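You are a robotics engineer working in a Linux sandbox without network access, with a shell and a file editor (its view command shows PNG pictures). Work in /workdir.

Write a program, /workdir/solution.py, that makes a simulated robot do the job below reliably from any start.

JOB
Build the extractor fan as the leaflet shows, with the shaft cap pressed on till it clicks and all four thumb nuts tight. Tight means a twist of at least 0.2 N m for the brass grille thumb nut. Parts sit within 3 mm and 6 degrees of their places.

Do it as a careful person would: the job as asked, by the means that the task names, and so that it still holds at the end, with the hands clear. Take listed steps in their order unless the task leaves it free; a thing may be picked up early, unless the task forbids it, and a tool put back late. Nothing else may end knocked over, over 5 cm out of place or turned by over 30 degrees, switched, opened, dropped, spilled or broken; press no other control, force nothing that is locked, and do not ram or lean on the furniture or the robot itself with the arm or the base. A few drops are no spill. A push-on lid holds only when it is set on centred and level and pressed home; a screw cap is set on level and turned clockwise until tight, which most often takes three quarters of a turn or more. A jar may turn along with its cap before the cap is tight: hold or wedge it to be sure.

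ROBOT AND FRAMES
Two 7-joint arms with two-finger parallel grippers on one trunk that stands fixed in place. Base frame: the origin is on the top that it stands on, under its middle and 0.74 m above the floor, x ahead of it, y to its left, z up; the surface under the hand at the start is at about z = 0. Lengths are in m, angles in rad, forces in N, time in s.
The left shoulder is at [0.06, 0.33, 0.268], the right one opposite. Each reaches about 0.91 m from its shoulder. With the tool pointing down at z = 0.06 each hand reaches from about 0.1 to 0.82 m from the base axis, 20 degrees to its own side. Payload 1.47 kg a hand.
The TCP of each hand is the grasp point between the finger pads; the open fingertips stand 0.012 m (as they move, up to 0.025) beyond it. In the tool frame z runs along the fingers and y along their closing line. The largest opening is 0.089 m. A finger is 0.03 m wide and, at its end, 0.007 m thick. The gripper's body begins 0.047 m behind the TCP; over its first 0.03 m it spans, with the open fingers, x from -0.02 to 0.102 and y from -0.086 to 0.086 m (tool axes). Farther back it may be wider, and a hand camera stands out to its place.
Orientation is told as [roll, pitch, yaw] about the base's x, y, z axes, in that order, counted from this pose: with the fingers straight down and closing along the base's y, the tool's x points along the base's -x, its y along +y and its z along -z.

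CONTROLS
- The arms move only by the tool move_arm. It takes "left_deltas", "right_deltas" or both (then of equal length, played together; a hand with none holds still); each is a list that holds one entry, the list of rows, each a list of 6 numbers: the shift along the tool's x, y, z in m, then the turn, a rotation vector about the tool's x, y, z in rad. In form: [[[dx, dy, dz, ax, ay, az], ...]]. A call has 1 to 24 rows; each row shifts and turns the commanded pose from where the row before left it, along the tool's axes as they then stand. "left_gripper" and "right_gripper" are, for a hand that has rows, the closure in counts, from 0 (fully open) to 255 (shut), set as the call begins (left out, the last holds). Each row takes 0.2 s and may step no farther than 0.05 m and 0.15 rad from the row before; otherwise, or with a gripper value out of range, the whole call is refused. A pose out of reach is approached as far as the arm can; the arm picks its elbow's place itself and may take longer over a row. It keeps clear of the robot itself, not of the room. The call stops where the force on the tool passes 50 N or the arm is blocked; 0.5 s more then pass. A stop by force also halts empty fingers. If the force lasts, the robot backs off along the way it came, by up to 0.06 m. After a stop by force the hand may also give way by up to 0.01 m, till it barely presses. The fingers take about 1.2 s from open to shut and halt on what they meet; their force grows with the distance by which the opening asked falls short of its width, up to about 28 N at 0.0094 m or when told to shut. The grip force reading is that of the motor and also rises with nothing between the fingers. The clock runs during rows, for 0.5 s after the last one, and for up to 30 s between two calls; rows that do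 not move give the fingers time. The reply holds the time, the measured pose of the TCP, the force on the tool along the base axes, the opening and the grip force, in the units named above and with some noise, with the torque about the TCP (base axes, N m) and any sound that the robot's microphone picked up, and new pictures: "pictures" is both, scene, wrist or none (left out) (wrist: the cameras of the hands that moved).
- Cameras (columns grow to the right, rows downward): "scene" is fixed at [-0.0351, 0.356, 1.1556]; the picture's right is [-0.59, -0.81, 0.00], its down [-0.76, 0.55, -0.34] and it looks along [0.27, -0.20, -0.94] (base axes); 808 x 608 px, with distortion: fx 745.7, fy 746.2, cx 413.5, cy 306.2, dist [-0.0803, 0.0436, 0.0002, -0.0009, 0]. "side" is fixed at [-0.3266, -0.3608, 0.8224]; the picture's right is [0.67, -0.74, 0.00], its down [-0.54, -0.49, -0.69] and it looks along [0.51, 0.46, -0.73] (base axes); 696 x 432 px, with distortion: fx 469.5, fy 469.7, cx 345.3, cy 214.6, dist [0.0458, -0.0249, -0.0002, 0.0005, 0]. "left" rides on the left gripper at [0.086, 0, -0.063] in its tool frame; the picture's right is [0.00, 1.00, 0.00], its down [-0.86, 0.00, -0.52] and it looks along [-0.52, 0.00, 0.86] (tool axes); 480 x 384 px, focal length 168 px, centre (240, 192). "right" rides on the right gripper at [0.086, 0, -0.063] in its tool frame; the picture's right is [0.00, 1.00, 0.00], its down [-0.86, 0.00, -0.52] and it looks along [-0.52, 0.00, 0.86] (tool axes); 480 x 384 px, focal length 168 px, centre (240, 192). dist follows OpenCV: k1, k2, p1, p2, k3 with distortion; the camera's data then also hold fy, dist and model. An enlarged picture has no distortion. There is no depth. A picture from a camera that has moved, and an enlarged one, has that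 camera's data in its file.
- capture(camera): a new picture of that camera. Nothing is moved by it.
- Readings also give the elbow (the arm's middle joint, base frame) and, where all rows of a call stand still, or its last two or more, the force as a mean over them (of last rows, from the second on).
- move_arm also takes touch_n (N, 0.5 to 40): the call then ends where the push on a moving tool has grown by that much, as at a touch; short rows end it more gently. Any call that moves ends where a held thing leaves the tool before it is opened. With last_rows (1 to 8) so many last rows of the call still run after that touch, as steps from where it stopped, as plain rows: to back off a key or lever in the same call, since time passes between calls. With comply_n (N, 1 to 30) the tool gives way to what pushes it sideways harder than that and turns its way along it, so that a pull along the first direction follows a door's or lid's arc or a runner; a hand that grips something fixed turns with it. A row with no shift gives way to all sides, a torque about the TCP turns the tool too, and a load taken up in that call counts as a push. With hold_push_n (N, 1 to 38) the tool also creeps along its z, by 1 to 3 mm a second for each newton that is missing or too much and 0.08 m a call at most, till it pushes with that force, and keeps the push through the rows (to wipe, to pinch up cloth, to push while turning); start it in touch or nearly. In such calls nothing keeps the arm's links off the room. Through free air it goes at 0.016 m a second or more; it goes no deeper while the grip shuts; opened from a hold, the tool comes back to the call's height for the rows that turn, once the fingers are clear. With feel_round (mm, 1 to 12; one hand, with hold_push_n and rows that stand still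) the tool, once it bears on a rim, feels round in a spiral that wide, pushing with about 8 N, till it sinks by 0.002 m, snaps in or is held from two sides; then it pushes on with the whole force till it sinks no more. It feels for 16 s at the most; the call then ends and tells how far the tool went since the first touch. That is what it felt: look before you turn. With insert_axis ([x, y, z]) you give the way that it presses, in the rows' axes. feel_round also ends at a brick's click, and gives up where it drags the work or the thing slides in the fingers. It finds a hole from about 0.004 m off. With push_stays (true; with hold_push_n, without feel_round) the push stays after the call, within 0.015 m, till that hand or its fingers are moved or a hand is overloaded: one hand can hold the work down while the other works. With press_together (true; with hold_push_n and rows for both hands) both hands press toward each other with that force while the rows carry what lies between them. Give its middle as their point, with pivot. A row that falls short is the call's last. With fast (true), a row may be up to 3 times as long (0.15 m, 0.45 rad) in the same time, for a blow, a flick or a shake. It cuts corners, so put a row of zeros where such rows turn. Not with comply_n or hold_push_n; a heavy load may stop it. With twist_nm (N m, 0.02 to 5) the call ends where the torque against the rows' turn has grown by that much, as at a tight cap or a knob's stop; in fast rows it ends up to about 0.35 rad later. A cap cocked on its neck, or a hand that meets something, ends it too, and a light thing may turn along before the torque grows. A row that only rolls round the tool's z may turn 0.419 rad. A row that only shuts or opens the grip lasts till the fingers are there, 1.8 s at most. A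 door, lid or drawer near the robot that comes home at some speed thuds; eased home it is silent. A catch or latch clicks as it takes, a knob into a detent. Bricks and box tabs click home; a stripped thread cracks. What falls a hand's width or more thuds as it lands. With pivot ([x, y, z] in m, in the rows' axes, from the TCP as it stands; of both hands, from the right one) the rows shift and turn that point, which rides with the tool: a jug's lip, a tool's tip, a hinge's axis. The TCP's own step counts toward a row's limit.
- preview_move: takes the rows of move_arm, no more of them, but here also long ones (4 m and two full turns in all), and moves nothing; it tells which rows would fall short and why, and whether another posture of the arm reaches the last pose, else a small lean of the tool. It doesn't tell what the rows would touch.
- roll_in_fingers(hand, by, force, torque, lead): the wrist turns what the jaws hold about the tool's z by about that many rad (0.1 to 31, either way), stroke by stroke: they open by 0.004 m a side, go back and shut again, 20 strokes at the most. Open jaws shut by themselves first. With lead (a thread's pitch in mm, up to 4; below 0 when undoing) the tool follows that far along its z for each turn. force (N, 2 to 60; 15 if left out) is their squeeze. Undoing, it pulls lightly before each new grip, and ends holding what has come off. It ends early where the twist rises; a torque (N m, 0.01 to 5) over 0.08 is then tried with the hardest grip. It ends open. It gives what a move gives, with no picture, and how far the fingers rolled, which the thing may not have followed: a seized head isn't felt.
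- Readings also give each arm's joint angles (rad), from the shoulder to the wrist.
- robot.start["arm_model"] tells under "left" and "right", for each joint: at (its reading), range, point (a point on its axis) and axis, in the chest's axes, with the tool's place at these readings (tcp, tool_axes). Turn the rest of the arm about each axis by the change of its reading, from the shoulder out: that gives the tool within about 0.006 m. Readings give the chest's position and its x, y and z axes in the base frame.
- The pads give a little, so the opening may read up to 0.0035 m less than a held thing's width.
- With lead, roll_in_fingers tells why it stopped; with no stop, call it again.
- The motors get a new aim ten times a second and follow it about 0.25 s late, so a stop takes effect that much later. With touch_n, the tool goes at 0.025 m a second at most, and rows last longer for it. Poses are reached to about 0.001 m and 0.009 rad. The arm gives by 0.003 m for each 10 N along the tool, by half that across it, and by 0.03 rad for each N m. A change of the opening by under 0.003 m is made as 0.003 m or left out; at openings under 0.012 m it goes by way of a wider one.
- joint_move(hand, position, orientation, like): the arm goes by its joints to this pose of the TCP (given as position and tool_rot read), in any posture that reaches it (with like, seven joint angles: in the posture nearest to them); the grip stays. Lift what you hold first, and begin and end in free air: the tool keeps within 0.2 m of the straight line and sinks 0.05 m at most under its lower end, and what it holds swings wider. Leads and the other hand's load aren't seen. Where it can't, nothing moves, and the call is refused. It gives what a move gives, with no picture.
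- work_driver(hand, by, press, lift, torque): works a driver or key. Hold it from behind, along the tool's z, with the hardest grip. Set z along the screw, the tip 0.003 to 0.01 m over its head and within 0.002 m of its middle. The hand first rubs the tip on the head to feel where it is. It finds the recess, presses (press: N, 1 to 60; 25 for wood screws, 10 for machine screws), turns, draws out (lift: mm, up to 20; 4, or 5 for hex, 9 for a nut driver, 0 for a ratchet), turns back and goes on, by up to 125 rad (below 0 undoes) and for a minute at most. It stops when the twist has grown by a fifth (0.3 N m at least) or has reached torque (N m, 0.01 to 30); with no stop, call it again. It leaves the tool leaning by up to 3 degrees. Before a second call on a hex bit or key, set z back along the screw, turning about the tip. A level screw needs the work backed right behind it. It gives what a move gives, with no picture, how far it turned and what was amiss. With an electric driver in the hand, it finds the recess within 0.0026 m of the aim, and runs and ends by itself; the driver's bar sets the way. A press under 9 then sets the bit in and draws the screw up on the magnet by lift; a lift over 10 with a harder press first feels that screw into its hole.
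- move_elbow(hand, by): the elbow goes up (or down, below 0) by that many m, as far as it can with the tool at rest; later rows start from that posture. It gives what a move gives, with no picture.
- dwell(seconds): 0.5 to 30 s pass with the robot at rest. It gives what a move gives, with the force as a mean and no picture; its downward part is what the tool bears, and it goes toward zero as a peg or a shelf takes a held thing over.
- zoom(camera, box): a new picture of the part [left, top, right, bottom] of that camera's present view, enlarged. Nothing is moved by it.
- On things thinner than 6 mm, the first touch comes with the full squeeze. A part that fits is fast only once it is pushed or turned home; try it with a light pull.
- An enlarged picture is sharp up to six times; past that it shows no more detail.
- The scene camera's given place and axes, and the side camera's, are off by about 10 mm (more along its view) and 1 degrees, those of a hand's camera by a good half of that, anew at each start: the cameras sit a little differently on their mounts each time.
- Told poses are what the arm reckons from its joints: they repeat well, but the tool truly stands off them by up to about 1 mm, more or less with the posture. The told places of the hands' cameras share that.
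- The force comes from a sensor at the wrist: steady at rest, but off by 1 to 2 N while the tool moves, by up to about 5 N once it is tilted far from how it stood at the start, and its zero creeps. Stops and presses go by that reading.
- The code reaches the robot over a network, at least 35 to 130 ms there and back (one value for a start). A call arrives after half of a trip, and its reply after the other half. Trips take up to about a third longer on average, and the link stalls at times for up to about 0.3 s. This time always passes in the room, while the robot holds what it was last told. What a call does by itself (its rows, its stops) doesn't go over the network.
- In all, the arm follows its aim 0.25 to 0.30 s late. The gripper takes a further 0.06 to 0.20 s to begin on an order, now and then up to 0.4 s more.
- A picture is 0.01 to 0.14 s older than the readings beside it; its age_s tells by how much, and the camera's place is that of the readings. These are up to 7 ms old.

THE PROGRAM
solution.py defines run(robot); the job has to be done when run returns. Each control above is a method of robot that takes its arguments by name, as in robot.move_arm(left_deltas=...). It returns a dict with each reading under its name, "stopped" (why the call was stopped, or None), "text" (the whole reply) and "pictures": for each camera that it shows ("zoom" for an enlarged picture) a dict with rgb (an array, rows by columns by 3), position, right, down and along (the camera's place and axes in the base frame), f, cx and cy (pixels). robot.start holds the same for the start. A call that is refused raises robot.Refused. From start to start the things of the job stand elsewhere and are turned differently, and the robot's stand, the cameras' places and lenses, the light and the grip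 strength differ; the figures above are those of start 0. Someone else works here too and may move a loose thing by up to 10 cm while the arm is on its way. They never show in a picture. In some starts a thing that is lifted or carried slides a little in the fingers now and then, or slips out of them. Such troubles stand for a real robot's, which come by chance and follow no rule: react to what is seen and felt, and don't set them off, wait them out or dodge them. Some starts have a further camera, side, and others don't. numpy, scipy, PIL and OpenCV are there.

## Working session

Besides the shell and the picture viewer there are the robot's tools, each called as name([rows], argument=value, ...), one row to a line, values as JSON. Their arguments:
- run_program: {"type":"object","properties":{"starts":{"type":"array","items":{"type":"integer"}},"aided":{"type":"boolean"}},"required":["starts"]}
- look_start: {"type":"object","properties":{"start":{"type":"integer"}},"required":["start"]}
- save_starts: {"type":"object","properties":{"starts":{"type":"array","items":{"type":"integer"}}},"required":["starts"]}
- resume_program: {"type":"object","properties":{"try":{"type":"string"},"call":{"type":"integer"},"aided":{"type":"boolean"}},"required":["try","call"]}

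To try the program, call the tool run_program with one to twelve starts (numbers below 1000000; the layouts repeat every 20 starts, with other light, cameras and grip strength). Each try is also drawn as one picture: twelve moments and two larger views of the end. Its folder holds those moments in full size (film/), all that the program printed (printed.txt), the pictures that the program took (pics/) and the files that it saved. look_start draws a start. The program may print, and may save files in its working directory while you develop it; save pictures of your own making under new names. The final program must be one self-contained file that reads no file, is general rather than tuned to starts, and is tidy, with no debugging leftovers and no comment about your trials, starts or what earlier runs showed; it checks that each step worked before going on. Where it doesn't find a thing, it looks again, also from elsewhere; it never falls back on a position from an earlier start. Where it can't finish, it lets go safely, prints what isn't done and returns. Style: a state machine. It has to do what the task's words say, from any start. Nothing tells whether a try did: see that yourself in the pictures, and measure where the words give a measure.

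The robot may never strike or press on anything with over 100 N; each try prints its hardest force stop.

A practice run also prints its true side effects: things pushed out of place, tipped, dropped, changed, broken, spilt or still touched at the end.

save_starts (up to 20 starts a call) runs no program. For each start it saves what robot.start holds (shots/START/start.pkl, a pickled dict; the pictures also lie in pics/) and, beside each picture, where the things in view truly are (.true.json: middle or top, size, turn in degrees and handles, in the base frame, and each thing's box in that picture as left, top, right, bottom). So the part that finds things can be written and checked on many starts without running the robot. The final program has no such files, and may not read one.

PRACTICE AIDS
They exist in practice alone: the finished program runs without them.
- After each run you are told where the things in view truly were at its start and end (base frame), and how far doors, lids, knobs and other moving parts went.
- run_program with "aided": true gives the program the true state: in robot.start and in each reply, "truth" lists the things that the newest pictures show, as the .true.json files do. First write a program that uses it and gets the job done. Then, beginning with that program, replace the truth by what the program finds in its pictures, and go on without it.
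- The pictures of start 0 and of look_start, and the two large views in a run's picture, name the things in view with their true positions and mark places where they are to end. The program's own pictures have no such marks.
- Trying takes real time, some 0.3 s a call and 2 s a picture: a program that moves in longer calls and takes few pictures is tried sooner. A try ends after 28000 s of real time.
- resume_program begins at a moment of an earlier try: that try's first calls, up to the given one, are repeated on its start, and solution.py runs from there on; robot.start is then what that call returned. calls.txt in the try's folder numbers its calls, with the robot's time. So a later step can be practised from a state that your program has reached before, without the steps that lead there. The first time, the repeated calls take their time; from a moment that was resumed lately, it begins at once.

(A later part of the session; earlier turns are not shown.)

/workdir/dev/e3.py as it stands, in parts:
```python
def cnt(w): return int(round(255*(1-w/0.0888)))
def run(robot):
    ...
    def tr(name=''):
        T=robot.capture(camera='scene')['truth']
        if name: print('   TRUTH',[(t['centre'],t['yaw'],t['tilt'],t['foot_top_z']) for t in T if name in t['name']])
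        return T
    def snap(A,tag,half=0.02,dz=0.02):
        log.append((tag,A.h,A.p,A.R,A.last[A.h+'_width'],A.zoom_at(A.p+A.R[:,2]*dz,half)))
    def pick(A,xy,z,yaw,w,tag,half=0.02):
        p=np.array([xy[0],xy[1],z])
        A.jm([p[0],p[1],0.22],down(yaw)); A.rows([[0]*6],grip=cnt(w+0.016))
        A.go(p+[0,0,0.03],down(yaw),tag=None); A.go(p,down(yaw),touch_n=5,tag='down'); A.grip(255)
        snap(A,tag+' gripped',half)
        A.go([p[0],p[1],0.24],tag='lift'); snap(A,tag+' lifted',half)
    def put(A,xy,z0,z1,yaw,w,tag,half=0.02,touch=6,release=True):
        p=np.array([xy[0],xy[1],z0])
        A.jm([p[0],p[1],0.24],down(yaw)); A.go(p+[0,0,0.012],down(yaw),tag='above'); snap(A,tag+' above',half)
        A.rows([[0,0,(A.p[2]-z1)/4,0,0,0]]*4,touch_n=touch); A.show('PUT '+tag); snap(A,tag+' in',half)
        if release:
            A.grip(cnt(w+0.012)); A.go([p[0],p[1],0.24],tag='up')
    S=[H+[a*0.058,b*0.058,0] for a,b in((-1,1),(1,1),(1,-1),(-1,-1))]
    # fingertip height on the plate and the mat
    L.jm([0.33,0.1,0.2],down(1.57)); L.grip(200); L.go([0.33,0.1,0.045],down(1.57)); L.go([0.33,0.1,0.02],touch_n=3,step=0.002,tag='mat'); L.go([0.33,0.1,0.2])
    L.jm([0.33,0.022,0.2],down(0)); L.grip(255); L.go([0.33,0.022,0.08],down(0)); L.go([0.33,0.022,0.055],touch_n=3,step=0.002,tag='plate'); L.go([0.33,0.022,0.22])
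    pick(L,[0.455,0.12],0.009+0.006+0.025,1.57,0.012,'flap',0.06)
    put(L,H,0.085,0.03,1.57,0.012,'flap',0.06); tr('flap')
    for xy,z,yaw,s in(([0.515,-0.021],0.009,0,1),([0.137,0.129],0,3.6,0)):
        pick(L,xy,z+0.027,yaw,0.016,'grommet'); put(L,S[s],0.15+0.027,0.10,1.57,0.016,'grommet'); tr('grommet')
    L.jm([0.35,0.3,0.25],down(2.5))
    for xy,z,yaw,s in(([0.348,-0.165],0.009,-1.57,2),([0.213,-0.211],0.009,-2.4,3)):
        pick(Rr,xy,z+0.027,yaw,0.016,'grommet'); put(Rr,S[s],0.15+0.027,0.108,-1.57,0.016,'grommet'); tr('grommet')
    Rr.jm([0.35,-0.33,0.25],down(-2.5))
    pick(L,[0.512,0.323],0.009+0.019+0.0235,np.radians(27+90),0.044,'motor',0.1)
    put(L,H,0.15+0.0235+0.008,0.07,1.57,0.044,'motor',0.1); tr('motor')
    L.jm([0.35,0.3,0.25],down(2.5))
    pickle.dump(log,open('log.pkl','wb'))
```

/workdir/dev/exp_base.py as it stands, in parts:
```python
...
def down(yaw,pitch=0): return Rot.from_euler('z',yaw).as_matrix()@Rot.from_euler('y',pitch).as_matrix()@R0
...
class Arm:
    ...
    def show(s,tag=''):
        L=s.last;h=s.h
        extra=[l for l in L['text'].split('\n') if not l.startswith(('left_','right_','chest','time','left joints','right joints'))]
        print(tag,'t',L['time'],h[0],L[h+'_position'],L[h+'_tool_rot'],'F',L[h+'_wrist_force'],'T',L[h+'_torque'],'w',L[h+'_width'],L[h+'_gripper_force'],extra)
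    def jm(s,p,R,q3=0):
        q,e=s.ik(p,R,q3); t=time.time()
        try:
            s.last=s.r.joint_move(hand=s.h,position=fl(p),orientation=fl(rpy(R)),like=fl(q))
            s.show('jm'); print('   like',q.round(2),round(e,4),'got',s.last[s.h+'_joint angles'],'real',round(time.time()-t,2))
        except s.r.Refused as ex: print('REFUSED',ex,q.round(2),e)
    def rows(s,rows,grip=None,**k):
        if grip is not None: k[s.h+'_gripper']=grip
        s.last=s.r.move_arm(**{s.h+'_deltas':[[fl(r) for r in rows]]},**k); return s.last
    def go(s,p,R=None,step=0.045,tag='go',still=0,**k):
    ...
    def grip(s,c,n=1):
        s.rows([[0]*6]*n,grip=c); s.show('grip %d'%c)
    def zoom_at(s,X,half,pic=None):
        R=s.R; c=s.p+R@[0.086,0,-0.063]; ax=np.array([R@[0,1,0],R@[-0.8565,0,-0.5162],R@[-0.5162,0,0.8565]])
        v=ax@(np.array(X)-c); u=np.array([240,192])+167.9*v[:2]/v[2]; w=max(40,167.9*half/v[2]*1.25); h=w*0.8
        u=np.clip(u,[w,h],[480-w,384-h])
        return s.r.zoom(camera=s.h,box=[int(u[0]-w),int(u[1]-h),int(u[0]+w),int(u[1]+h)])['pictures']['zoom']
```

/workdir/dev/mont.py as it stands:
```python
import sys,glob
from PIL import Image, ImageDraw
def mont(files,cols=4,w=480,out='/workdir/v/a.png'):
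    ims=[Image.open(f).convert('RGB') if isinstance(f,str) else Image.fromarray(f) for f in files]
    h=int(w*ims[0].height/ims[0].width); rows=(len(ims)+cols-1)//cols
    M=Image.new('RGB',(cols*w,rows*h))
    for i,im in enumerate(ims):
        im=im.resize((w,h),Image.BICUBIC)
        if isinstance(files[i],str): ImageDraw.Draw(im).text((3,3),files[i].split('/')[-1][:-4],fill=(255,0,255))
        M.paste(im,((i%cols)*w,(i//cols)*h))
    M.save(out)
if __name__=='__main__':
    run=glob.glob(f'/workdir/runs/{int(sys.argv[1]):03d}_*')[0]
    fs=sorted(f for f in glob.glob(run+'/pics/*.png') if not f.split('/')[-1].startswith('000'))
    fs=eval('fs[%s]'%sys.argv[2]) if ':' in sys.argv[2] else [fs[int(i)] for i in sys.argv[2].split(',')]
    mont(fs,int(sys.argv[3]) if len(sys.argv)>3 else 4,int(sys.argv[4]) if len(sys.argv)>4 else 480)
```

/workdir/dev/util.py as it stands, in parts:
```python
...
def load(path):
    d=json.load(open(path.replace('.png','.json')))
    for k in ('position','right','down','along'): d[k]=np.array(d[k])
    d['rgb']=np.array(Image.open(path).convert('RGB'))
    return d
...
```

run_program(starts=[3], aided=true)

```text
start 3: the program ran to its end; ended at 159 s after 109 calls; force stops 0; side effects: none; picture: runs/006_start3/film.png
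truly, at the start (base frame, m): red draft flap middle [0.455, 0.12, 0.02], turned -90.0 degrees; fan motor middle [0.512, 0.323, 0.047], turned 27.0 degrees; yellow impeller middle [0.46, -0.19, 0.022], turned -90.0 degrees; white fan grille middle [0.449, -0.372, 0.019], turned 12.0 degrees; rubber grommet middle [0.515, -0.021, 0.015], turned 113.0 degrees; cream spacer sleeve middle [0.31, 0.19, 0.045], turned -90.0 degrees; rubber grommet middle [0.137, 0.129, 0.006], turned -180.0 degrees; cream spacer sleeve middle [0.24, 0.19, 0.045], turned -90.0 degrees; rubber grommet middle [0.348, -0.165, 0.015], turned -161.0 degrees; cream spacer sleeve middle [0.31, -0.27, 0.045], turned -90.0 degrees; rubber grommet middle [0.213, -0.211, 0.015], turned -52.0 degrees; cream spacer sleeve middle [0.24, -0.27, 0.045], turned -90.0 degrees; green shaft cap middle [0.278, -0.462, 0.008], turned -125.0 degrees; brass grille thumb nut middle [0.181, 0.309, 0.007], turned 122.0 degrees; brass grille thumb nut middle [0.228, 0.314, 0.016], turned 81.0 degrees; brass grille thumb nut middle [0.305, -0.309, 0.016], turned -141.0 degrees
truly, at the end (base frame, m): red draft flap middle [0.331, -0.039, 0.03], turned -90.0 degrees; fan motor middle [0.331, -0.039, 0.083], turned 0.0 degrees; yellow impeller middle [0.46, -0.19, 0.022], turned -90.0 degrees; white fan grille middle [0.449, -0.372, 0.019], turned 12.0 degrees; rubber grommet middle [0.388, 0.018, 0.051], turned -159.0 degrees; cream spacer sleeve middle [0.31, 0.19, 0.045], turned -90.0 degrees; rubber grommet middle [0.272, 0.019, 0.051], turned 72.0 degrees; cream spacer sleeve middle [0.24, 0.19, 0.045], turned -90.0 degrees; rubber grommet middle [0.388, -0.098, 0.051], turned -142.0 degrees; cream spacer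 sleeve middle [0.31, -0.27, 0.045], turned -90.0 degrees; rubber grommet middle [0.271, -0.215, 0.015], turned -22.0 degrees; cream spacer sleeve middle [0.24, -0.27, 0.045], turned -90.0 degrees; green shaft cap middle [0.278, -0.462, 0.008], turned -125.0 degrees; brass grille thumb nut middle [0.181, 0.309, 0.007], turned 122.0 degrees; brass grille thumb nut middle [0.228, 0.314, 0.016], turned 81.0 degrees; brass grille thumb nut middle [0.305, -0.309, 0.016], turned -141.0 degrees
ol got"]
grip 175 t 127.1 r [0.2723, -0.0978, 0.1753] [0.003, 0.004, -1.568] F [-0.1, 0.7, 0.1] T [-0.11, -0.01, 0.0] w 0.0281 0.2 []
up t 128.2 r [0.2714, -0.0984, 0.2405] [0.005, 0.005, -1.567] F [0.5, 0.7, 0.1] T [-0.1, 0.07, -0.01] w 0.0281 0.0 []
   TRUTH [([0.388, 0.018, 0.051], -159.0, 0, [0.045, 0.057]), ([0.272, 0.019, 0.051], 72.0, 0, [0.045, 0.057]), ([0.388, -0.098, 0.051], -142.0, 0, [0.045, 0.057]), ([0.271, -0.215, 0.015], -22.0, 0, [0.009, 0.021])]
jm t 130.2 r [0.3498, -0.3306, 0.2499] [-0.004, 0.0, -2.499] F [0.1, 0.5, 0.0] T [-0.08, 0.02, -0.01] w 0.0281 0.1 []
   like [ 0.   -0.65  0.    2.55  0.    1.24 -0.64] 0.0 got [0.009, -0.648, -0.01, 2.545, -0.003, 1.246, -0.641] real 1.13
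jm t 132.6 l [0.5111, 0.3223, 0.2202] [0.002, 0.0, 2.042] F [-0.1, 0.2, 0.1] T [-0.04, -0.02, 0.02] w 0.0281 0.0 []
   like [ 0.02 -0.05  0.    2.12  0.    1.07 -1.08] 0.0 got [0.026, -0.051, -0.01, 2.121, 0.002, 1.073, -1.084] real 1.43
down t 138.3 l [0.5123, 0.3226, 0.0519] [-0.003, 0.004, 2.042] F [0.0, 0.3, 0.3] T [-0.05, 0.0, 0.01] w 0.0601 0.0 []
grip 255 t 140.4 l [0.5124, 0.3227, 0.0518] [-0.003, 0.004, 2.042] F [0.4, 0.6, 0.3] T [-0.1, -0.01, 0.02] w 0.0439 27.1 []
lift t 142.5 l [0.5121, 0.3226, 0.2395] [-0.003, 0.004, 2.042] F [-0.3, 0.4, -2.3] T [-0.05, -0.05, 0.01] w 0.0439 27.1 []
jm t 145.3 l [0.3303, -0.0396, 0.2404] [0.002, 0.003, 1.569] F [0.0, 0.3, -2.3] T [-0.04, 0.0, 0.01] w 0.0439 28.0 []
   like [ 0.94 -0.05  0.    2.06  0.    1.13 -0.63] 0.0 got [0.859, -0.047, 0.077, 2.058, 0.007, 1.129, -0.639] real 2.7
above t 146.5 l [0.3303, -0.0397, 0.1935] [0.0, -0.004, 1.569] F [0.0, 0.2, -2.3] T [-0.02, -0.01, 0.01] w 0.0439 27.3 []
PUT motor t 152.0 l [0.3305, -0.0398, 0.0878] [-0.004, -0.002, 1.57] F [0.1, 0.3, -2.3] T [-0.05, 0.02, 0.01] w 0.0439 27.3 ["stopped in row 4 (left hand): the force on the tool changed by as much as was asked; the commanded pose now lies on the row's line, as far along as the tool got"]
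grip 94 t 154.2 l [0.3305, -0.0399, 0.0878] [-0.004, -0.002, 1.57] F [-0.1, 0.2, 0.1] T [-0.04, -0.02, 0.01] w 0.0564 0.1 []
up t 155.7 l [0.3299, -0.0396, 0.2398] [-0.005, -0.002, 1.57] F [-0.4, 0.0, 0.0] T [0.01, -0.05, 0.02] w 0.0564 0.0 []
   TRUTH [([0.331, -0.039, 0.083], 0.0, 0, [0.045, 0.12])]
jm t 158.5 l [0.3502, 0.2997, 0.2503] [0.0, 0.0, 2.501] F [0.1, 0.0, 0.2] T [0.0, 0.02, 0.01] w 0.0564 0.0 []
   like [ 0.1  -0.64  0.    2.54  0.    1.24 -0.54] 0.0 got [0.108, -0.644, -0.003, 2.541, -0.002, 1.243, -0.536] real 1.47
```

```bash
cd /workdir && cat > dev/pr.sh <<'E'
#!/bin/bash
grep -v '^   like' /workdir/runs/$(printf %03d $1)_*/printed.txt | grep -v '^jm' | sed -e 's/the force on the tool changed by as much as was asked.*got/TOUCH/' | cut -c1-${2:-230}
E
chmod +x dev/pr.sh; dev/pr.sh 6 | grep -E "^(mat|plate|PUT|grip 255|   TRUTH|down|REF)" ; python3 dev/mont.py 6 0,1,2,3,4,5,6,7,8,9,10,11,16,17,18,20,21,22,23 5 400; ls runs/006_start3/pics/*.png | wc -l
```

```text
mat t 8.3 l [0.3305, 0.1, 0.0343] [-0.002, -0.004, 1.571] F [-0.2, 0.3, 0.7] T [0.01, 0.0, 0.0] w 0.0188 0.4 ["stopped in row 8 (left hand): TOUCH"]
grip 255 t 13.7 l [0.3298, 0.022, 0.1993] [0.002, -0.004, 0.0] F [-0.1, 0.1, 0.3] T [-0.01, -0.02, 0.0] w 0.0 22.8 []
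plate t 17.2 l [0.3302, 0.0215, 0.0693] [0.0, 0.004, 0.0] F [-0.2, 0.2, 0.6] T [0.0, 0.0, 0.02] w 0.0 21.8 ["stopped in row 8 (left hand): TOUCH"]
down t 25.9 l [0.455, 0.1205, 0.0404] [-0.003, 0.0, 1.571] F [-0.1, 0.1, 0.3] T [-0.02, -0.02, 0.0] w 0.0281 0.0 []
grip 255 t 27.5 l [0.455, 0.1205, 0.0404] [-0.003, 0.0, 1.571] F [-0.2, 0.2, 0.1] T [-0.05, -0.03, 0.0] w 0.0119 28.0 []
PUT flap t 36.3 l [0.3308, -0.0387, 0.0503] [0.002, 0.002, 1.57] F [0.1, 0.2, 0.7] T [0.0, -0.03, 0.0] w 0.0119 27.7 ["stopped in row 4 (left hand): TOUCH"]
   TRUTH [([0.331, -0.04, 0.03], -90.0, 0, [0.019, 0.04])]
down t 48.0 l [0.5144, -0.0211, 0.0354] [0.0, 0.002, -0.002] F [0.3, 0.1, 0.1] T [-0.01, 0.05, 0.02] w 0.032 0.1 []
grip 255 t 49.5 l [0.5145, -0.0211, 0.0356] [0.0, 0.0, -0.002] F [0.3, 0.0, 0.2] T [-0.01, 0.04, 0.01] w 0.0116 27.8 []
PUT grommet t 57.2 l [0.3883, 0.0176, 0.1756] [0.005, -0.005, 1.567] F [0.1, 0.1, 0.0] T [-0.02, 0.02, 0.01] w 0.0145 28.5 ["stopped in row 1 (left hand): TOUCH"]
   TRUTH [([0.388, 0.018, 0.051], -159.0, 0, [0.045, 0.057]), ([0.137, 0.129, 0.006], -180.0, 0, [0.0, 0.012]), ([0.348, -0.165, 0.015], -161.0, 0, [0.009, 0.021]), ([0.213, -0.211, 0.015], -52.0, 0, [0.009, 0.021])]
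down t 68.1 l [0.137, 0.1287, 0.0271] [0.0, -0.002, -2.682] F [0.1, 0.0, 0.0] T [0.0, 0.02, 0.01] w 0.032 0.2 []
grip 255 t 69.7 l [0.137, 0.1287, 0.0269] [0.0, -0.002, -2.682] F [0.2, 0.0, 0.1] T [0.0, 0.03, 0.01] w 0.0116 27.9 []
PUT grommet t 80.8 l [0.2717, 0.0184, 0.1047] [0.003, 0.002, 1.569] F [0.1, 0.1, 0.5] T [-0.01, -0.02, 0.01] w 0.0149 27.5 ["stopped in row 4 (left hand): TOUCH"]
   TRUTH [([0.388, 0.019, 0.051], -159.0, 0, [0.045, 0.057]), ([0.272, 0.019, 0.051], 72.0, 0, [0.045, 0.057]), ([0.348, -0.165, 0.015], -161.0, 0, [0.009, 0.021]), ([0.213, -0.211, 0.015], -52.0, 0, [0.009, 0.021])]
down t 95.9 r [0.3482, -0.1649, 0.0353] [-0.004, 0.0, -1.568] F [0.2, 0.4, 0.1] T [-0.06, 0.03, 0.0] w 0.032 0.1 []
grip 255 t 97.5 r [0.3483, -0.1648, 0.0354] [-0.002, 0.0, -1.576] F [0.0, 0.3, 0.0] T [-0.04, -0.02, 0.0] w 0.0116 28.3 []
PUT grommet t 106.1 r [0.3882, -0.0983, 0.1073] [0.002, -0.002, -1.569] F [0.2, 0.6, -0.3] T [-0.04, 0.01, 0.0] w 0.0149 28.0 []
   TRUTH [([0.388, 0.018, 0.051], -159.0, 0, [0.045, 0.057]), ([0.272, 0.019, 0.051], 72.0, 0, [0.045, 0.057]), ([0.388, -0.098, 0.051], -142.0, 0, [0.045, 0.057]), ([0.213, -0.211, 0.015], -52.0, 0, [0.009, 0.021])]
down t 116.8 r [0.2126, -0.2111, 0.0363] [0.0, -0.002, -2.401] F [0.2, 0.3, 0.1] T [-0.05, 0.03, 0.0] w 0.032 0.0 []
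grip 255 t 118.3 r [0.2126, -0.2111, 0.0363] [0.0, -0.002, -2.401] F [0.5, 0.3, 0.1] T [-0.04, 0.07, -0.01] w 0.0 21.8 []
PUT grommet t 125.6 r [0.2724, -0.0977, 0.1754] [0.003, 0.004, -1.568] F [0.0, 0.4, 1.0] T [-0.11, 0.02, 0.0] w 0.0 22.0 ["stopped in row 2 (right hand): TOUCH"]
   TRUTH [([0.388, 0.018, 0.051], -159.0, 0, [0.045, 0.057]), ([0.272, 0.019, 0.051], 72.0, 0, [0.045, 0.057]), ([0.388, -0.098, 0.051], -142.0, 0, [0.045, 0.057]), ([0.271, -0.215, 0.015], -22.0, 0, [0.009, 0.021])]
down t 138.3 l [0.5123, 0.3226, 0.0519] [-0.003, 0.004, 2.042] F [0.0, 0.3, 0.3] T [-0.05, 0.0, 0.01] w 0.0601 0.0 []
grip 255 t 140.4 l [0.5124, 0.3227, 0.0518] [-0.003, 0.004, 2.042] F [0.4, 0.6, 0.3] T [-0.1, -0.01, 0.02] w 0.0439 27.1 []
PUT motor t 152.0 l [0.3305, -0.0398, 0.0878] [-0.004, -0.002, 1.57] F [0.1, 0.3, -2.3] T [-0.05, 0.02, 0.01] w 0.0439 27.3 ["stopped in row 4 (left hand): TOUCH"]
   TRUTH [([0.331, -0.039, 0.083], 0.0, 0, [0.045, 0.12])]
34
```

View /workdir/v/a.png

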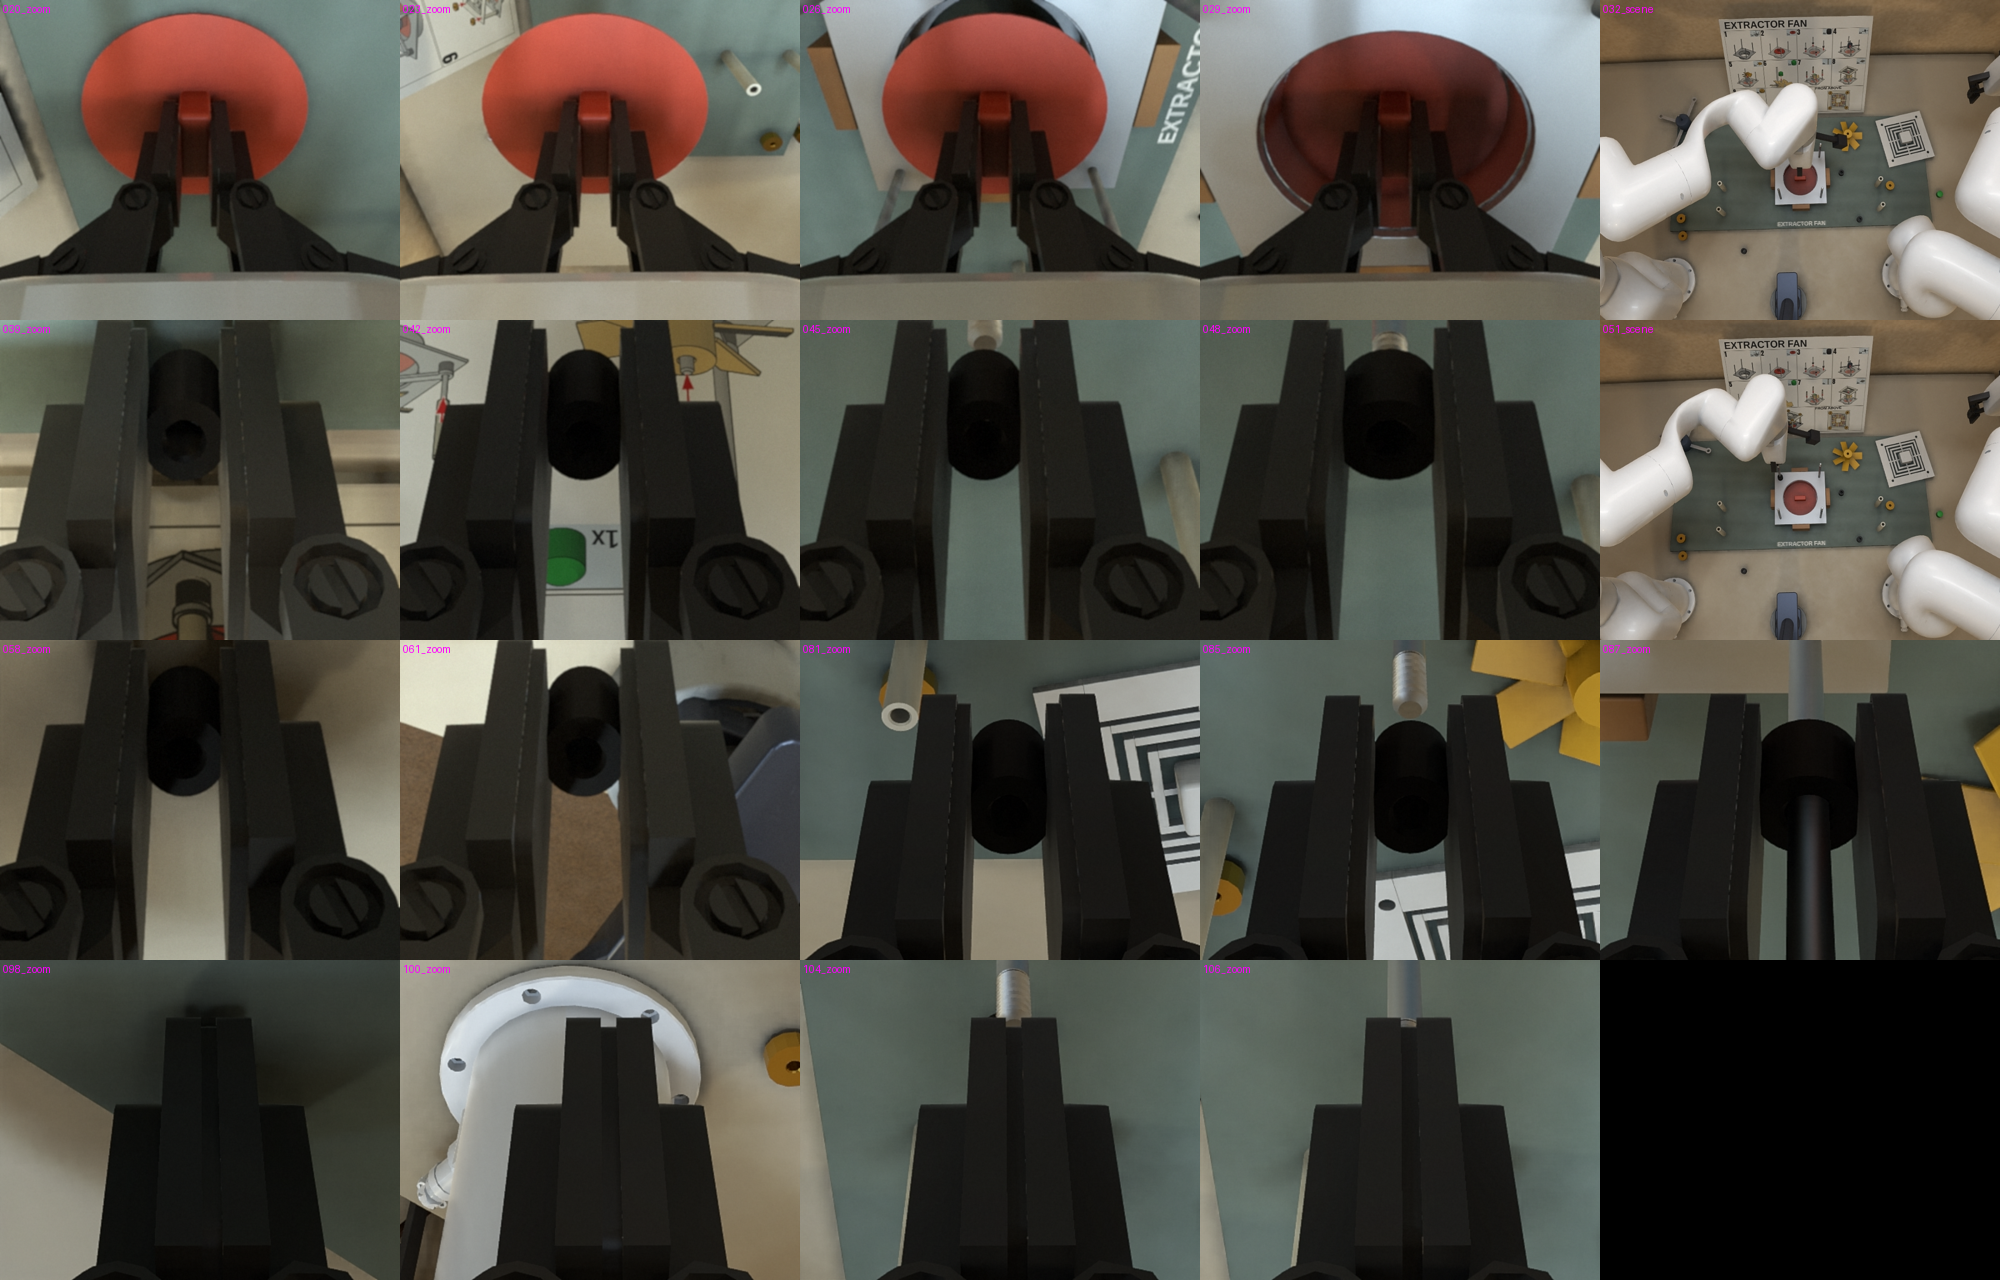

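```bash
cd /workdir
python3 - <<'E'
s=open('/workdir/dev/e3.py').read()
a=s.index("    # fingertip height"); b=s.index("    pickle.dump")
s=s[:a]+'''    def where(name,near):
        T=[t for t in tr() if name in t['name']]
        return min(T,key=lambda t:np.hypot(t['centre'][0]-near[0],t['centre'][1]-near[1]))
    Rr.jm([0.46,-0.19,0.2],down(-1.57)); Rr.grip(cnt(0.034)); Rr.go([0.46,-0.19,0.065],down(-1.57)); Rr.go([0.46,-0.19,0.04],touch_n=2,step=0.003,tag='blades'); z=Rr.p[2]+0.002; Rr.go([0.46,-0.19,0.2])
    pick(Rr,[0.46,-0.19],z,-1.57,0.026,'imp',0.055)
    put(Rr,H,0.12+z-0.009+0.004,0.10,-1.57,0.026,'imp',0.055); tr('impeller')
    Rr.go(H+[0,0,0.19]); snap(Rr,'imp on',0.03,0.07); Rr.go(H+[0,0,0.24])
    pick(Rr,[0.278,-0.462],0.028,-3.14,0.018,'cap')
    put(Rr,H,0.12+0.028+0.004,0.12,-1.57,0.018,'cap',touch=4,release=False); tr('cap')
    for i in range(8):
        Rr.rows([[0,0,0.0015,0,0,0]]); Rr.show('press')
        if Rr.last['right_wrist_force'][2]>36: break
    snap(Rr,'cap pressed'); tr('cap')
    Rr.rows([[0,0,-0.004,0,0,0]]); Rr.show('back')
    Rr.grip(cnt(0.03)); Rr.go(H+[0,0,0.19]); snap(Rr,'cap on',0.03,0.07); Rr.go(H+[0,0,0.26]); tr('cap')
    def sleeve(A,xy,yaw,s,yaw2):
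        p=np.array([xy[0],xy[1],0.009+0.047+0.025])
        A.jm([p[0],p[1],0.22],down(yaw)); A.rows([[0]*6],grip=cnt(0.03))
        A.go(p+[0,0,0.03],down(yaw),tag=None); A.go(p,down(yaw),touch_n=5,tag='down'); A.grip(255)
        snap(A,'sleeve gripped',0.04,0.03); A.go([p[0],p[1],0.26],tag='lift')
        p=S[s]+[0,0,0.151+0.072+0.006]
        A.jm(p+[0,0,0.03],down(yaw2)); A.go(p,down(yaw2),tag='above'); snap(A,'sleeve above',0.045,0.04)
        A.rows([[0,0,(A.p[2]-0.125)/4,0,0,0]]*4,touch_n=6); A.show('PUT sleeve'); snap(A,'sleeve in',0.04,0.03)
        A.grip(cnt(0.026)); A.go([p[0],p[1],0.26],tag='up'); tr('sleeve')
    sleeve(Rr,[0.31,-0.27],-1.57,2,-1.57); sleeve(Rr,[0.24,-0.27],-3.14,3,-1.57)
    Rr.jm([0.35,-0.33,0.25],down(-2.5))
    sleeve(L,[0.31,0.19],1.57,1,1.57); sleeve(L,[0.24,0.19],3.14,0,1.57)
    L.jm([0.35,0.3,0.25],down(2.5))
    pick(Rr,[0.449,-0.372],0.009+0.006+0.025,np.radians(12-90),0.033,'grille',0.1)
    put(Rr,H,0.151+0.031+0.006,0.15,-1.57,0.033,'grille',0.1); tr('grille')
    Rr.go(H+[0,0,0.24]); snap(Rr,'grille on',0.1,0.09)
    pick(Rr,[0.305,-0.309],0.009+0.005+0.025,-3.14,0.026,'nut')
    Rr.jm([0.35,-0.15,0.3],down(-3.14))
    L.jm([0.35,0.15,0.3],down(4.71,-1.0)); log.append(('nut side','left',L.p,L.R,0,L.zoom_at(Rr.p-[0,0,0.025],0.03))); L.jm([0.35,0.3,0.25],down(2.5))
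    put(Rr,S[2],0.151+0.03+0.004,0.16,-1.57,0.026,'nut',touch=4,release=False); tr('nut')
'''+s[b:]
open('/workdir/dev/e4.py','w').write(s)
E
cat dev/exp_base.py dev/e4.py > solution.py
```

```text
(no output)
```

resume_program(try="006_start3", call=109, aided=true)

```text
start 3: the program ran to its end; ended at 348 s after 152 calls; force stops 0; side effects: fn nut is still touched; picture: runs/007_start3/film.png
truly, at the start (base frame, m): red draft flap middle [0.455, 0.12, 0.02], turned -90.0 degrees; fan motor middle [0.512, 0.323, 0.047], turned 27.0 degrees; yellow impeller middle [0.46, -0.19, 0.022], turned -90.0 degrees; white fan grille middle [0.449, -0.372, 0.019], turned 12.0 degrees; rubber grommet middle [0.515, -0.021, 0.015], turned 113.0 degrees; cream spacer sleeve middle [0.31, 0.19, 0.045], turned -90.0 degrees; rubber grommet middle [0.137, 0.129, 0.006], turned -180.0 degrees; cream spacer sleeve middle [0.24, 0.19, 0.045], turned -90.0 degrees; rubber grommet middle [0.348, -0.165, 0.015], turned -161.0 degrees; cream spacer sleeve middle [0.31, -0.27, 0.045], turned -90.0 degrees; rubber grommet middle [0.213, -0.211, 0.015], turned -52.0 degrees; cream spacer sleeve middle [0.24, -0.27, 0.045], turned -90.0 degrees; green shaft cap middle [0.278, -0.462, 0.008], turned -125.0 degrees; brass grille thumb nut middle [0.181, 0.309, 0.007], turned 122.0 degrees; brass grille thumb nut middle [0.228, 0.314, 0.016], turned 81.0 degrees; brass grille thumb nut middle [0.305, -0.309, 0.016], turned -141.0 degrees
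truly, at the end (base frame, m): red draft flap middle [0.331, -0.04, 0.03], turned -90.0 degrees; fan motor middle [0.331, -0.04, 0.083], turned 0.0 degrees; yellow impeller middle [0.331, -0.039, 0.124], turned -88.0 degrees; white fan grille middle [0.331, -0.041, 0.148], turned 0.0 degrees; rubber grommet middle [0.388, 0.018, 0.051], turned -159.0 degrees; cream spacer sleeve middle [0.388, 0.017, 0.097], turned -89.0 degrees; rubber grommet middle [0.272, 0.018, 0.051], turned 72.0 degrees; cream spacer sleeve middle [0.272, 0.019, 0.097], turned 180.0 degrees; rubber grommet middle [0.388, -0.098, 0.051], turned -142.0 degrees; cream spacer sleeve middle [0.388, -0.098, 0.097], turned -90.0 degrees; rubber grommet middle [0.271, -0.215, 0.015], turned -22.0 degrees; cream spacer sleeve middle [0.272, -0.097, 0.097], turned 0.0 degrees; green shaft cap middle [0.437, -0.119, 0.017], turned -161.0 degrees; brass grille thumb nut middle [0.181, 0.309, 0.007], turned 122.0 degrees; brass grille thumb nut middle [0.228, 0.314, 0.016], turned 81.0 degrees; brass grille thumb nut middle [0.388, -0.098, 0.151], turned -51.0 degrees
T [-0.12, 0.04, -0.01] w 0.0452 0.1 []
   TRUTH [([0.331, -0.041, 0.148], 0.0, 0, [0.138, 0.159]), ([0.181, 0.309, 0.007], 122.0, 0, [0.0, 0.014]), ([0.228, 0.314, 0.016], 81.0, 0, [0.009, 0.023]), ([0.305, -0.309, 0.016], -141.0, 0, [0.009, 0.023])]
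go t 323.9 r [0.3301, -0.0396, 0.2394] [0.001, 0.002, -1.574] F [0.2, 0.7, 0.1] T [-0.1, 0.02, -0.01] w 0.0452 0.1 []
jm t 325.9 r [0.3046, -0.3093, 0.22] [-0.002, -0.002, -3.14] F [0.4, 0.7, 0.1] T [-0.11, 0.07, -0.02] w 0.0452 0.1 []
   like [ 0.09 -0.82  0.    2.73  0.    1.24  0.08] 0.0 got [0.084, -0.822, 0.0, 2.726, 0.002, 1.239, 0.08] real 1.47
down t 330.8 r [0.3047, -0.3089, 0.0396] [0.002, 0.005, -3.133] F [0.4, 0.8, 0.4] T [-0.12, 0.07, 0.0] w 0.0419 0.0 []
grip 255 t 332.3 r [0.3058, -0.3089, 0.0394] [0.002, 0.005, -3.133] F [0.7, 1.0, 0.1] T [-0.14, 0.07, -0.01] w 0.0251 27.9 []
lift t 334.1 r [0.304, -0.3091, 0.2395] [0.002, 0.005, -3.133] F [0.7, 0.8, -0.1] T [-0.12, 0.11, -0.02] w 0.0251 28.4 []
jm t 335.9 r [0.3495, -0.1496, 0.3002] [0.0, -0.002, -3.142] F [0.7, 0.7, -0.3] T [-0.11, 0.1, -0.01] w 0.0251 27.8 []
   like [ 0.56 -0.47  0.    2.28  0.    1.33  0.55] 0.0 got [0.565, -0.468, -0.007, 2.279, -0.002, 1.333, 0.56] real 2.07
jm t 338.7 l [0.3503, 0.1501, 0.2998] [-0.003, -0.995, -1.569] F [-0.1, 0.1, 0.1] T [0.0, -0.01, 0.03] w 0.0261 0.1 []
   like [-0.05 -0.59  0.    2.62  1.03  1.37  1.15] 0.0 got [-0.052, -0.593, 0.003, 2.618, 1.026, 1.37, 1.161] real 3.19
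jm t 341.7 l [0.3501, 0.2998, 0.2493] [0.002, 0.005, 2.499] F [0.2, 0.7, 0.5] T [-0.11, 0.02, 0.02] w 0.0261 0.0 []
   like [ 0.1  -0.64  0.    2.54  0.    1.24 -0.54] 0.0 got [0.11, -0.646, -0.007, 2.546, -0.002, 1.237, -0.538] real 3.24
jm t 344.3 r [0.3881, -0.0977, 0.2395] [0.002, 0.0, -1.569] F [0.2, 0.6, -0.5] T [-0.1, 0.03, -0.01] w 0.0251 27.4 []
   like [ 0.62 -0.23  0.    2.25  0.    1.12 -0.96] 0.0 got [0.653, -0.232, -0.033, 2.253, -0.01, 1.121, -0.948] real 3.7
above t 345.2 r [0.3877, -0.0979, 0.1972] [0.002, -0.002, -1.571] F [0.6, 0.2, -0.7] T [-0.05, 0.1, 0.0] w 0.0251 27.7 []
PUT nut t 347.3 r [0.3879, -0.0982, 0.1745] [0.002, 0.0, -1.571] F [0.9, 1.0, 0.7] T [-0.12, 0.08, 0.01] w 0.0251 27.6 ["stopped in row 4 (right hand): the force on the tool changed by as much as was asked; the commanded pose now lies on the row's line, as far along as the tool got"]
   TRUTH [([0.181, 0.309, 0.007], 122.0, 0, [0.0, 0.014]), ([0.228, 0.314, 0.016], 81.0, 0, [0.009, 0.023]), ([0.388, -0.098, 0.151], -51.0, 0, [0.144, 0.158])]
```

```bash
cd /workdir; dev/pr.sh 7 200 | grep -E "^(blades|PUT|grip 255|   TRUTH|REF|press|back)" | cut -c1-190; ls runs/007_start3/pics/ | grep png | tr '\n' ' '; python3 - <<'E'
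import pickle,sys
sys.path.insert(0,'dev')
from mont import mont
log=pickle.load(open('runs/007_start3/log.pkl','rb'))
print([(i,l[0]) for i,l in enumerate(log)])
mont([log[i][-1]['rgb'] for i in (1,2,3,4,6,7,8,9,10,12,13,24,25,26,27,29,30,31,32) if i<len(log)],5,400)
E
```

```text
blades t 165.1 r [0.4598, -0.1904, 0.0456] [0.0, 0.0, -1.571] F [0.0, 0.2, 1.0] T [-0.04, 0.03, 0.01] w 0.034 0.1 ["stopped in row 9 (right hand): TOUCH"]
grip 255 t 173.8 r [0.4607, -0.1901, 0.0476] [0.0, 0.0, -1.571] F [0.2, 0.4, 0.3] T [-0.04, 0.03, -0.01] w 0.0261 27.9 []
PUT imp t 180.8 r [0.3303, -0.0397, 0.1543] [0.0, -0.002, -1.569] F [0.8, 0.5, -2.4] T [-0.08, 0.1, -0.01] w 0.0261 28.1 ["stopped in row 2 (right hand): TOUCH"]
   TRUTH [([0.331, -0.039, 0.127], -90.0, 1, [0.113, 0.141])]
grip 255 t 195.0 r [0.2783, -0.4624, 0.0278] [0.0, 0.004, -3.14] F [0.4, 0.4, 0.3] T [-0.06, 0.05, -0.01] w 0.0182 27.9 []
PUT cap t 201.9 r [0.3303, -0.0393, 0.166] [-0.002, 0.002, -1.564] F [0.2, 0.4, 0.4] T [-0.07, 0.02, -0.02] w 0.0182 27.7 ["stopped in row 1 (right hand): TOUCH"]
   TRUTH [([0.331, -0.039, 0.146], -29.0, 3, [0.138, 0.154])]
press t 203.2 r [0.3306, -0.0401, 0.1658] [-0.002, 0.002, -1.564] F [-0.7, -0.1, 2.5] T [-0.12, 0.03, 0.0] w 0.0182 28.1 []
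press t 204.1 r [0.3306, -0.0401, 0.1658] [-0.002, 0.002, -1.564] F [-1.3, -0.8, 5.1] T [-0.16, 0.06, -0.01] w 0.0182 28.1 []
press t 205.0 r [0.3306, -0.04, 0.1658] [-0.002, 0.0, -1.564] F [-2.7, -2.4, 9.3] T [-0.22, 0.13, -0.01] w 0.0182 27.5 []
press t 205.9 r [0.3307, -0.0399, 0.1658] [-0.002, 0.0, -1.564] F [-3.4, -3.2, 11.3] T [-0.24, 0.17, -0.01] w 0.0182 27.6 []
press t 206.8 r [0.3307, -0.0391, 0.1656] [0.0, 0.002, -1.565] F [-2.7, -2.9, 13.9] T [-0.24, 0.13, -0.01] w 0.0175 27.7 []
press t 207.8 r [0.331, -0.0385, 0.1654] [-0.002, 0.004, -1.564] F [-4.3, -2.3, 15.5] T [-0.18, 0.23, -0.01] w 0.0182 27.7 []
press t 208.7 r [0.3309, -0.0384, 0.1653] [0.002, 0.005, -1.564] F [-3.3, -1.5, 16.5] T [-0.18, 0.19, -0.02] w 0.0182 28.1 []
press t 209.6 r [0.3314, -0.0373, 0.1644] [0.002, 0.009, -1.564] F [-3.9, -1.1, 18.8] T [-0.16, 0.19, -0.02] w 0.0182 27.8 []
   TRUTH [([0.331, -0.037, 0.145], -28.0, 9, [0.136, 0.154])]
back t 210.8 r [0.3313, -0.0374, 0.1642] [0.004, 0.01, -1.564] F [-1.0, 2.0, 10.3] T [-0.01, 0.1, -0.01] w 0.0182 27.9 []
   TRUTH [([0.331, -0.037, 0.145], -28.0, 8, [0.136, 0.154])]
grip 255 t 222.2 r [0.3096, -0.2699, 0.0817] [-0.002, 0.0, -1.569] F [0.2, 0.6, 0.3] T [-0.08, 0.01, 0.0] w 0.0129 27.9 []
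PUT sleeve t 231.5 r [0.3879, -0.0985, 0.1334] [0.0, -0.003, -1.569] F [-0.3, 0.8, 1.0] T [-0.08, 0.04, -0.01] w 0.0129 27.9 ["stopped in row 4 (right hand): TOUCH"]
   TRUTH [([0.31, 0.19, 0.045], -90.0, 0, [0.009, 0.081]), ([0.24, 0.19, 0.045], -90.0, 0, [0.009, 0.081]), ([0.388, -0.098, 0.097], -90.0, 0, [0.061, 0.133]), ([0.24, -0.27, 0.045], -90.0, 
grip 255 t 243.4 r [0.2406, -0.2698, 0.0812] [0.0, 0.002, -3.136] F [0.0, 0.4, 0.5] T [-0.06, -0.02, -0.01] w 0.0129 28.0 []
PUT sleeve t 253.4 r [0.2723, -0.0978, 0.1254] [-0.005, 0.002, -1.571] F [0.2, 0.4, 0.7] T [-0.08, 0.05, -0.01] w 0.0129 27.7 []
   TRUTH [([0.31, 0.19, 0.045], -90.0, 0, [0.009, 0.081]), ([0.24, 0.19, 0.045], -90.0, 0, [0.009, 0.081]), ([0.388, -0.097, 0.097], -90.0, 0, [0.061, 0.133]), ([0.272, -0.097, 0.097], 0.0, 
grip 255 t 267.3 l [0.3098, 0.1905, 0.0811] [0.0, 0.001, 1.571] F [0.2, 0.4, 0.5] T [-0.06, 0.03, 0.0] w 0.0129 27.6 []
PUT sleeve t 276.6 l [0.3879, 0.018, 0.133] [0.0, -0.002, 1.571] F [0.2, 0.8, 1.3] T [-0.05, 0.03, 0.01] w 0.0129 27.6 ["stopped in row 4 (left hand): TOUCH"]
   TRUTH [([0.388, 0.018, 0.097], -89.0, 0, [0.061, 0.133]), ([0.24, 0.19, 0.045], -90.0, 0, [0.009, 0.081]), ([0.388, -0.097, 0.097], -90.0, 0, [0.061, 0.133]), ([0.272, -0.097, 0.097], 0.0
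grip 255 t 288.3 l [0.2403, 0.1898, 0.0806] [0.002, 0.001, 3.133] F [0.3, 0.5, 0.4] T [-0.1, 0.02, 0.0] w 0.0129 27.7 []
PUT sleeve t 298.3 l [0.2724, 0.0187, 0.1324] [0.0, -0.005, 1.566] F [-0.2, 0.3, 1.2] T [-0.12, 0.04, 0.01] w 0.0129 28.3 ["stopped in row 4 (left hand): TOUCH"]
   TRUTH [([0.388, 0.018, 0.097], -89.0, 0, [0.061, 0.133]), ([0.272, 0.019, 0.097], -180.0, 0, [0.061, 0.133]), ([0.388, -0.098, 0.097], -90.0, 0, [0.061, 0.133]), ([0.272, -0.097, 0.097], 
grip 255 t 312.7 r [0.4494, -0.3722, 0.0399] [-0.004, -0.002, -1.364] F [0.3, 0.7, 0.2] T [-0.1, 0.05, 0.0] w 0.034 27.6 []
PUT grille t 320.2 r [0.3304, -0.0406, 0.1691] [0.002, 0.002, -1.575] F [0.0, 1.4, 0.5] T [-0.12, 0.09, 0.03] w 0.034 27.9 ["stopped in row 4 (right hand): TOUCH"]
   TRUTH [([0.331, -0.041, 0.148], 0.0, 0, [0.138, 0.159]), ([0.181, 0.309, 0.007], 122.0, 0, [0.0, 0.014]), ([0.228, 0.314, 0.016], 81.0, 0, [0.009, 0.023]), ([0.305, -0.309, 0.016], -141.0
grip 255 t 332.3 r [0.3058, -0.3089, 0.0394] [0.002, 0.005, -3.133] F [0.7, 1.0, 0.1] T [-0.14, 0.07, -0.01] w 0.0251 27.9 []
PUT nut t 347.3 r [0.3879, -0.0982, 0.1745] [0.002, 0.0, -1.571] F [0.9, 1.0, 0.7] T [-0.12, 0.08, 0.01] w 0.0251 27.6 ["stopped in row 4 (right hand): TOUCH"]
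   TRUTH [([0.181, 0.309, 0.007], 122.0, 0, [0.0, 0.014]), ([0.228, 0.314, 0.016], 81.0, 0, [0.009, 0.023]), ([0.388, -0.098, 0.151], -51.0, 0, [0.144, 0.158])]
146_zoom.png 148_zoom.png 152_zoom.png 154_zoom.png 157_scene.png 159_zoom.png 167_zoom.png 169_zoom.png 172_zoom.png 174_zoom.png 175_scene.png 184_zoom.png 185_scene.png 189_zoom.png 191_scene.png 197_zoom.png 202_zoom.png 204_zoom.png 207_scene.png 213_zoom.png 218_zoom.png 220_zoom.png 223_scene.png 230_zoom.png 235_zoom.png 237_zoom.png 240_scene.png 246_zoom.png 250_zoom.png 253_zoom.png 256_scene.png 263_zoom.png 265_zoom.png 269_zoom.png 271_zoom.png 274_scene.png 276_zoom.png 282_zoom.png 284_zoom.png 287_zoom.png 292_zoom.png 294_zoom.png 295_scene.png [(0, 'imp gripped'), (1, 'imp lifted'), (2, 'imp above'), (3, 'imp in'), (4, 'imp on'), (5, 'cap gripped'), (6, 'cap lifted'), (7, 'cap above'), (8, 'cap in'), (9, 'cap pressed'), (10, 'cap on'), (11, 'sleeve gripped'), (12, 'sleeve above'), (13, 'sleeve in'), (14, 'sleeve gripped'), (15, 'sleeve above'), (16, 'sleeve in'), (17, 'sleeve gripped'), (18, 'sleeve above'), (19, 'sleeve in'), (20, 'sleeve gripped'), (21, 'sleeve above'), (22, 'sleeve in'), (23, 'grille gripped'), (24, 'grille lifted'), (25, 'grille above'), (26, 'grille in'), (27, 'grille on'), (28, 'nut gripped'), (29, 'nut lifted'), (30, 'nut side'), (31, 'nut above'), (32, 'nut in')]
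```

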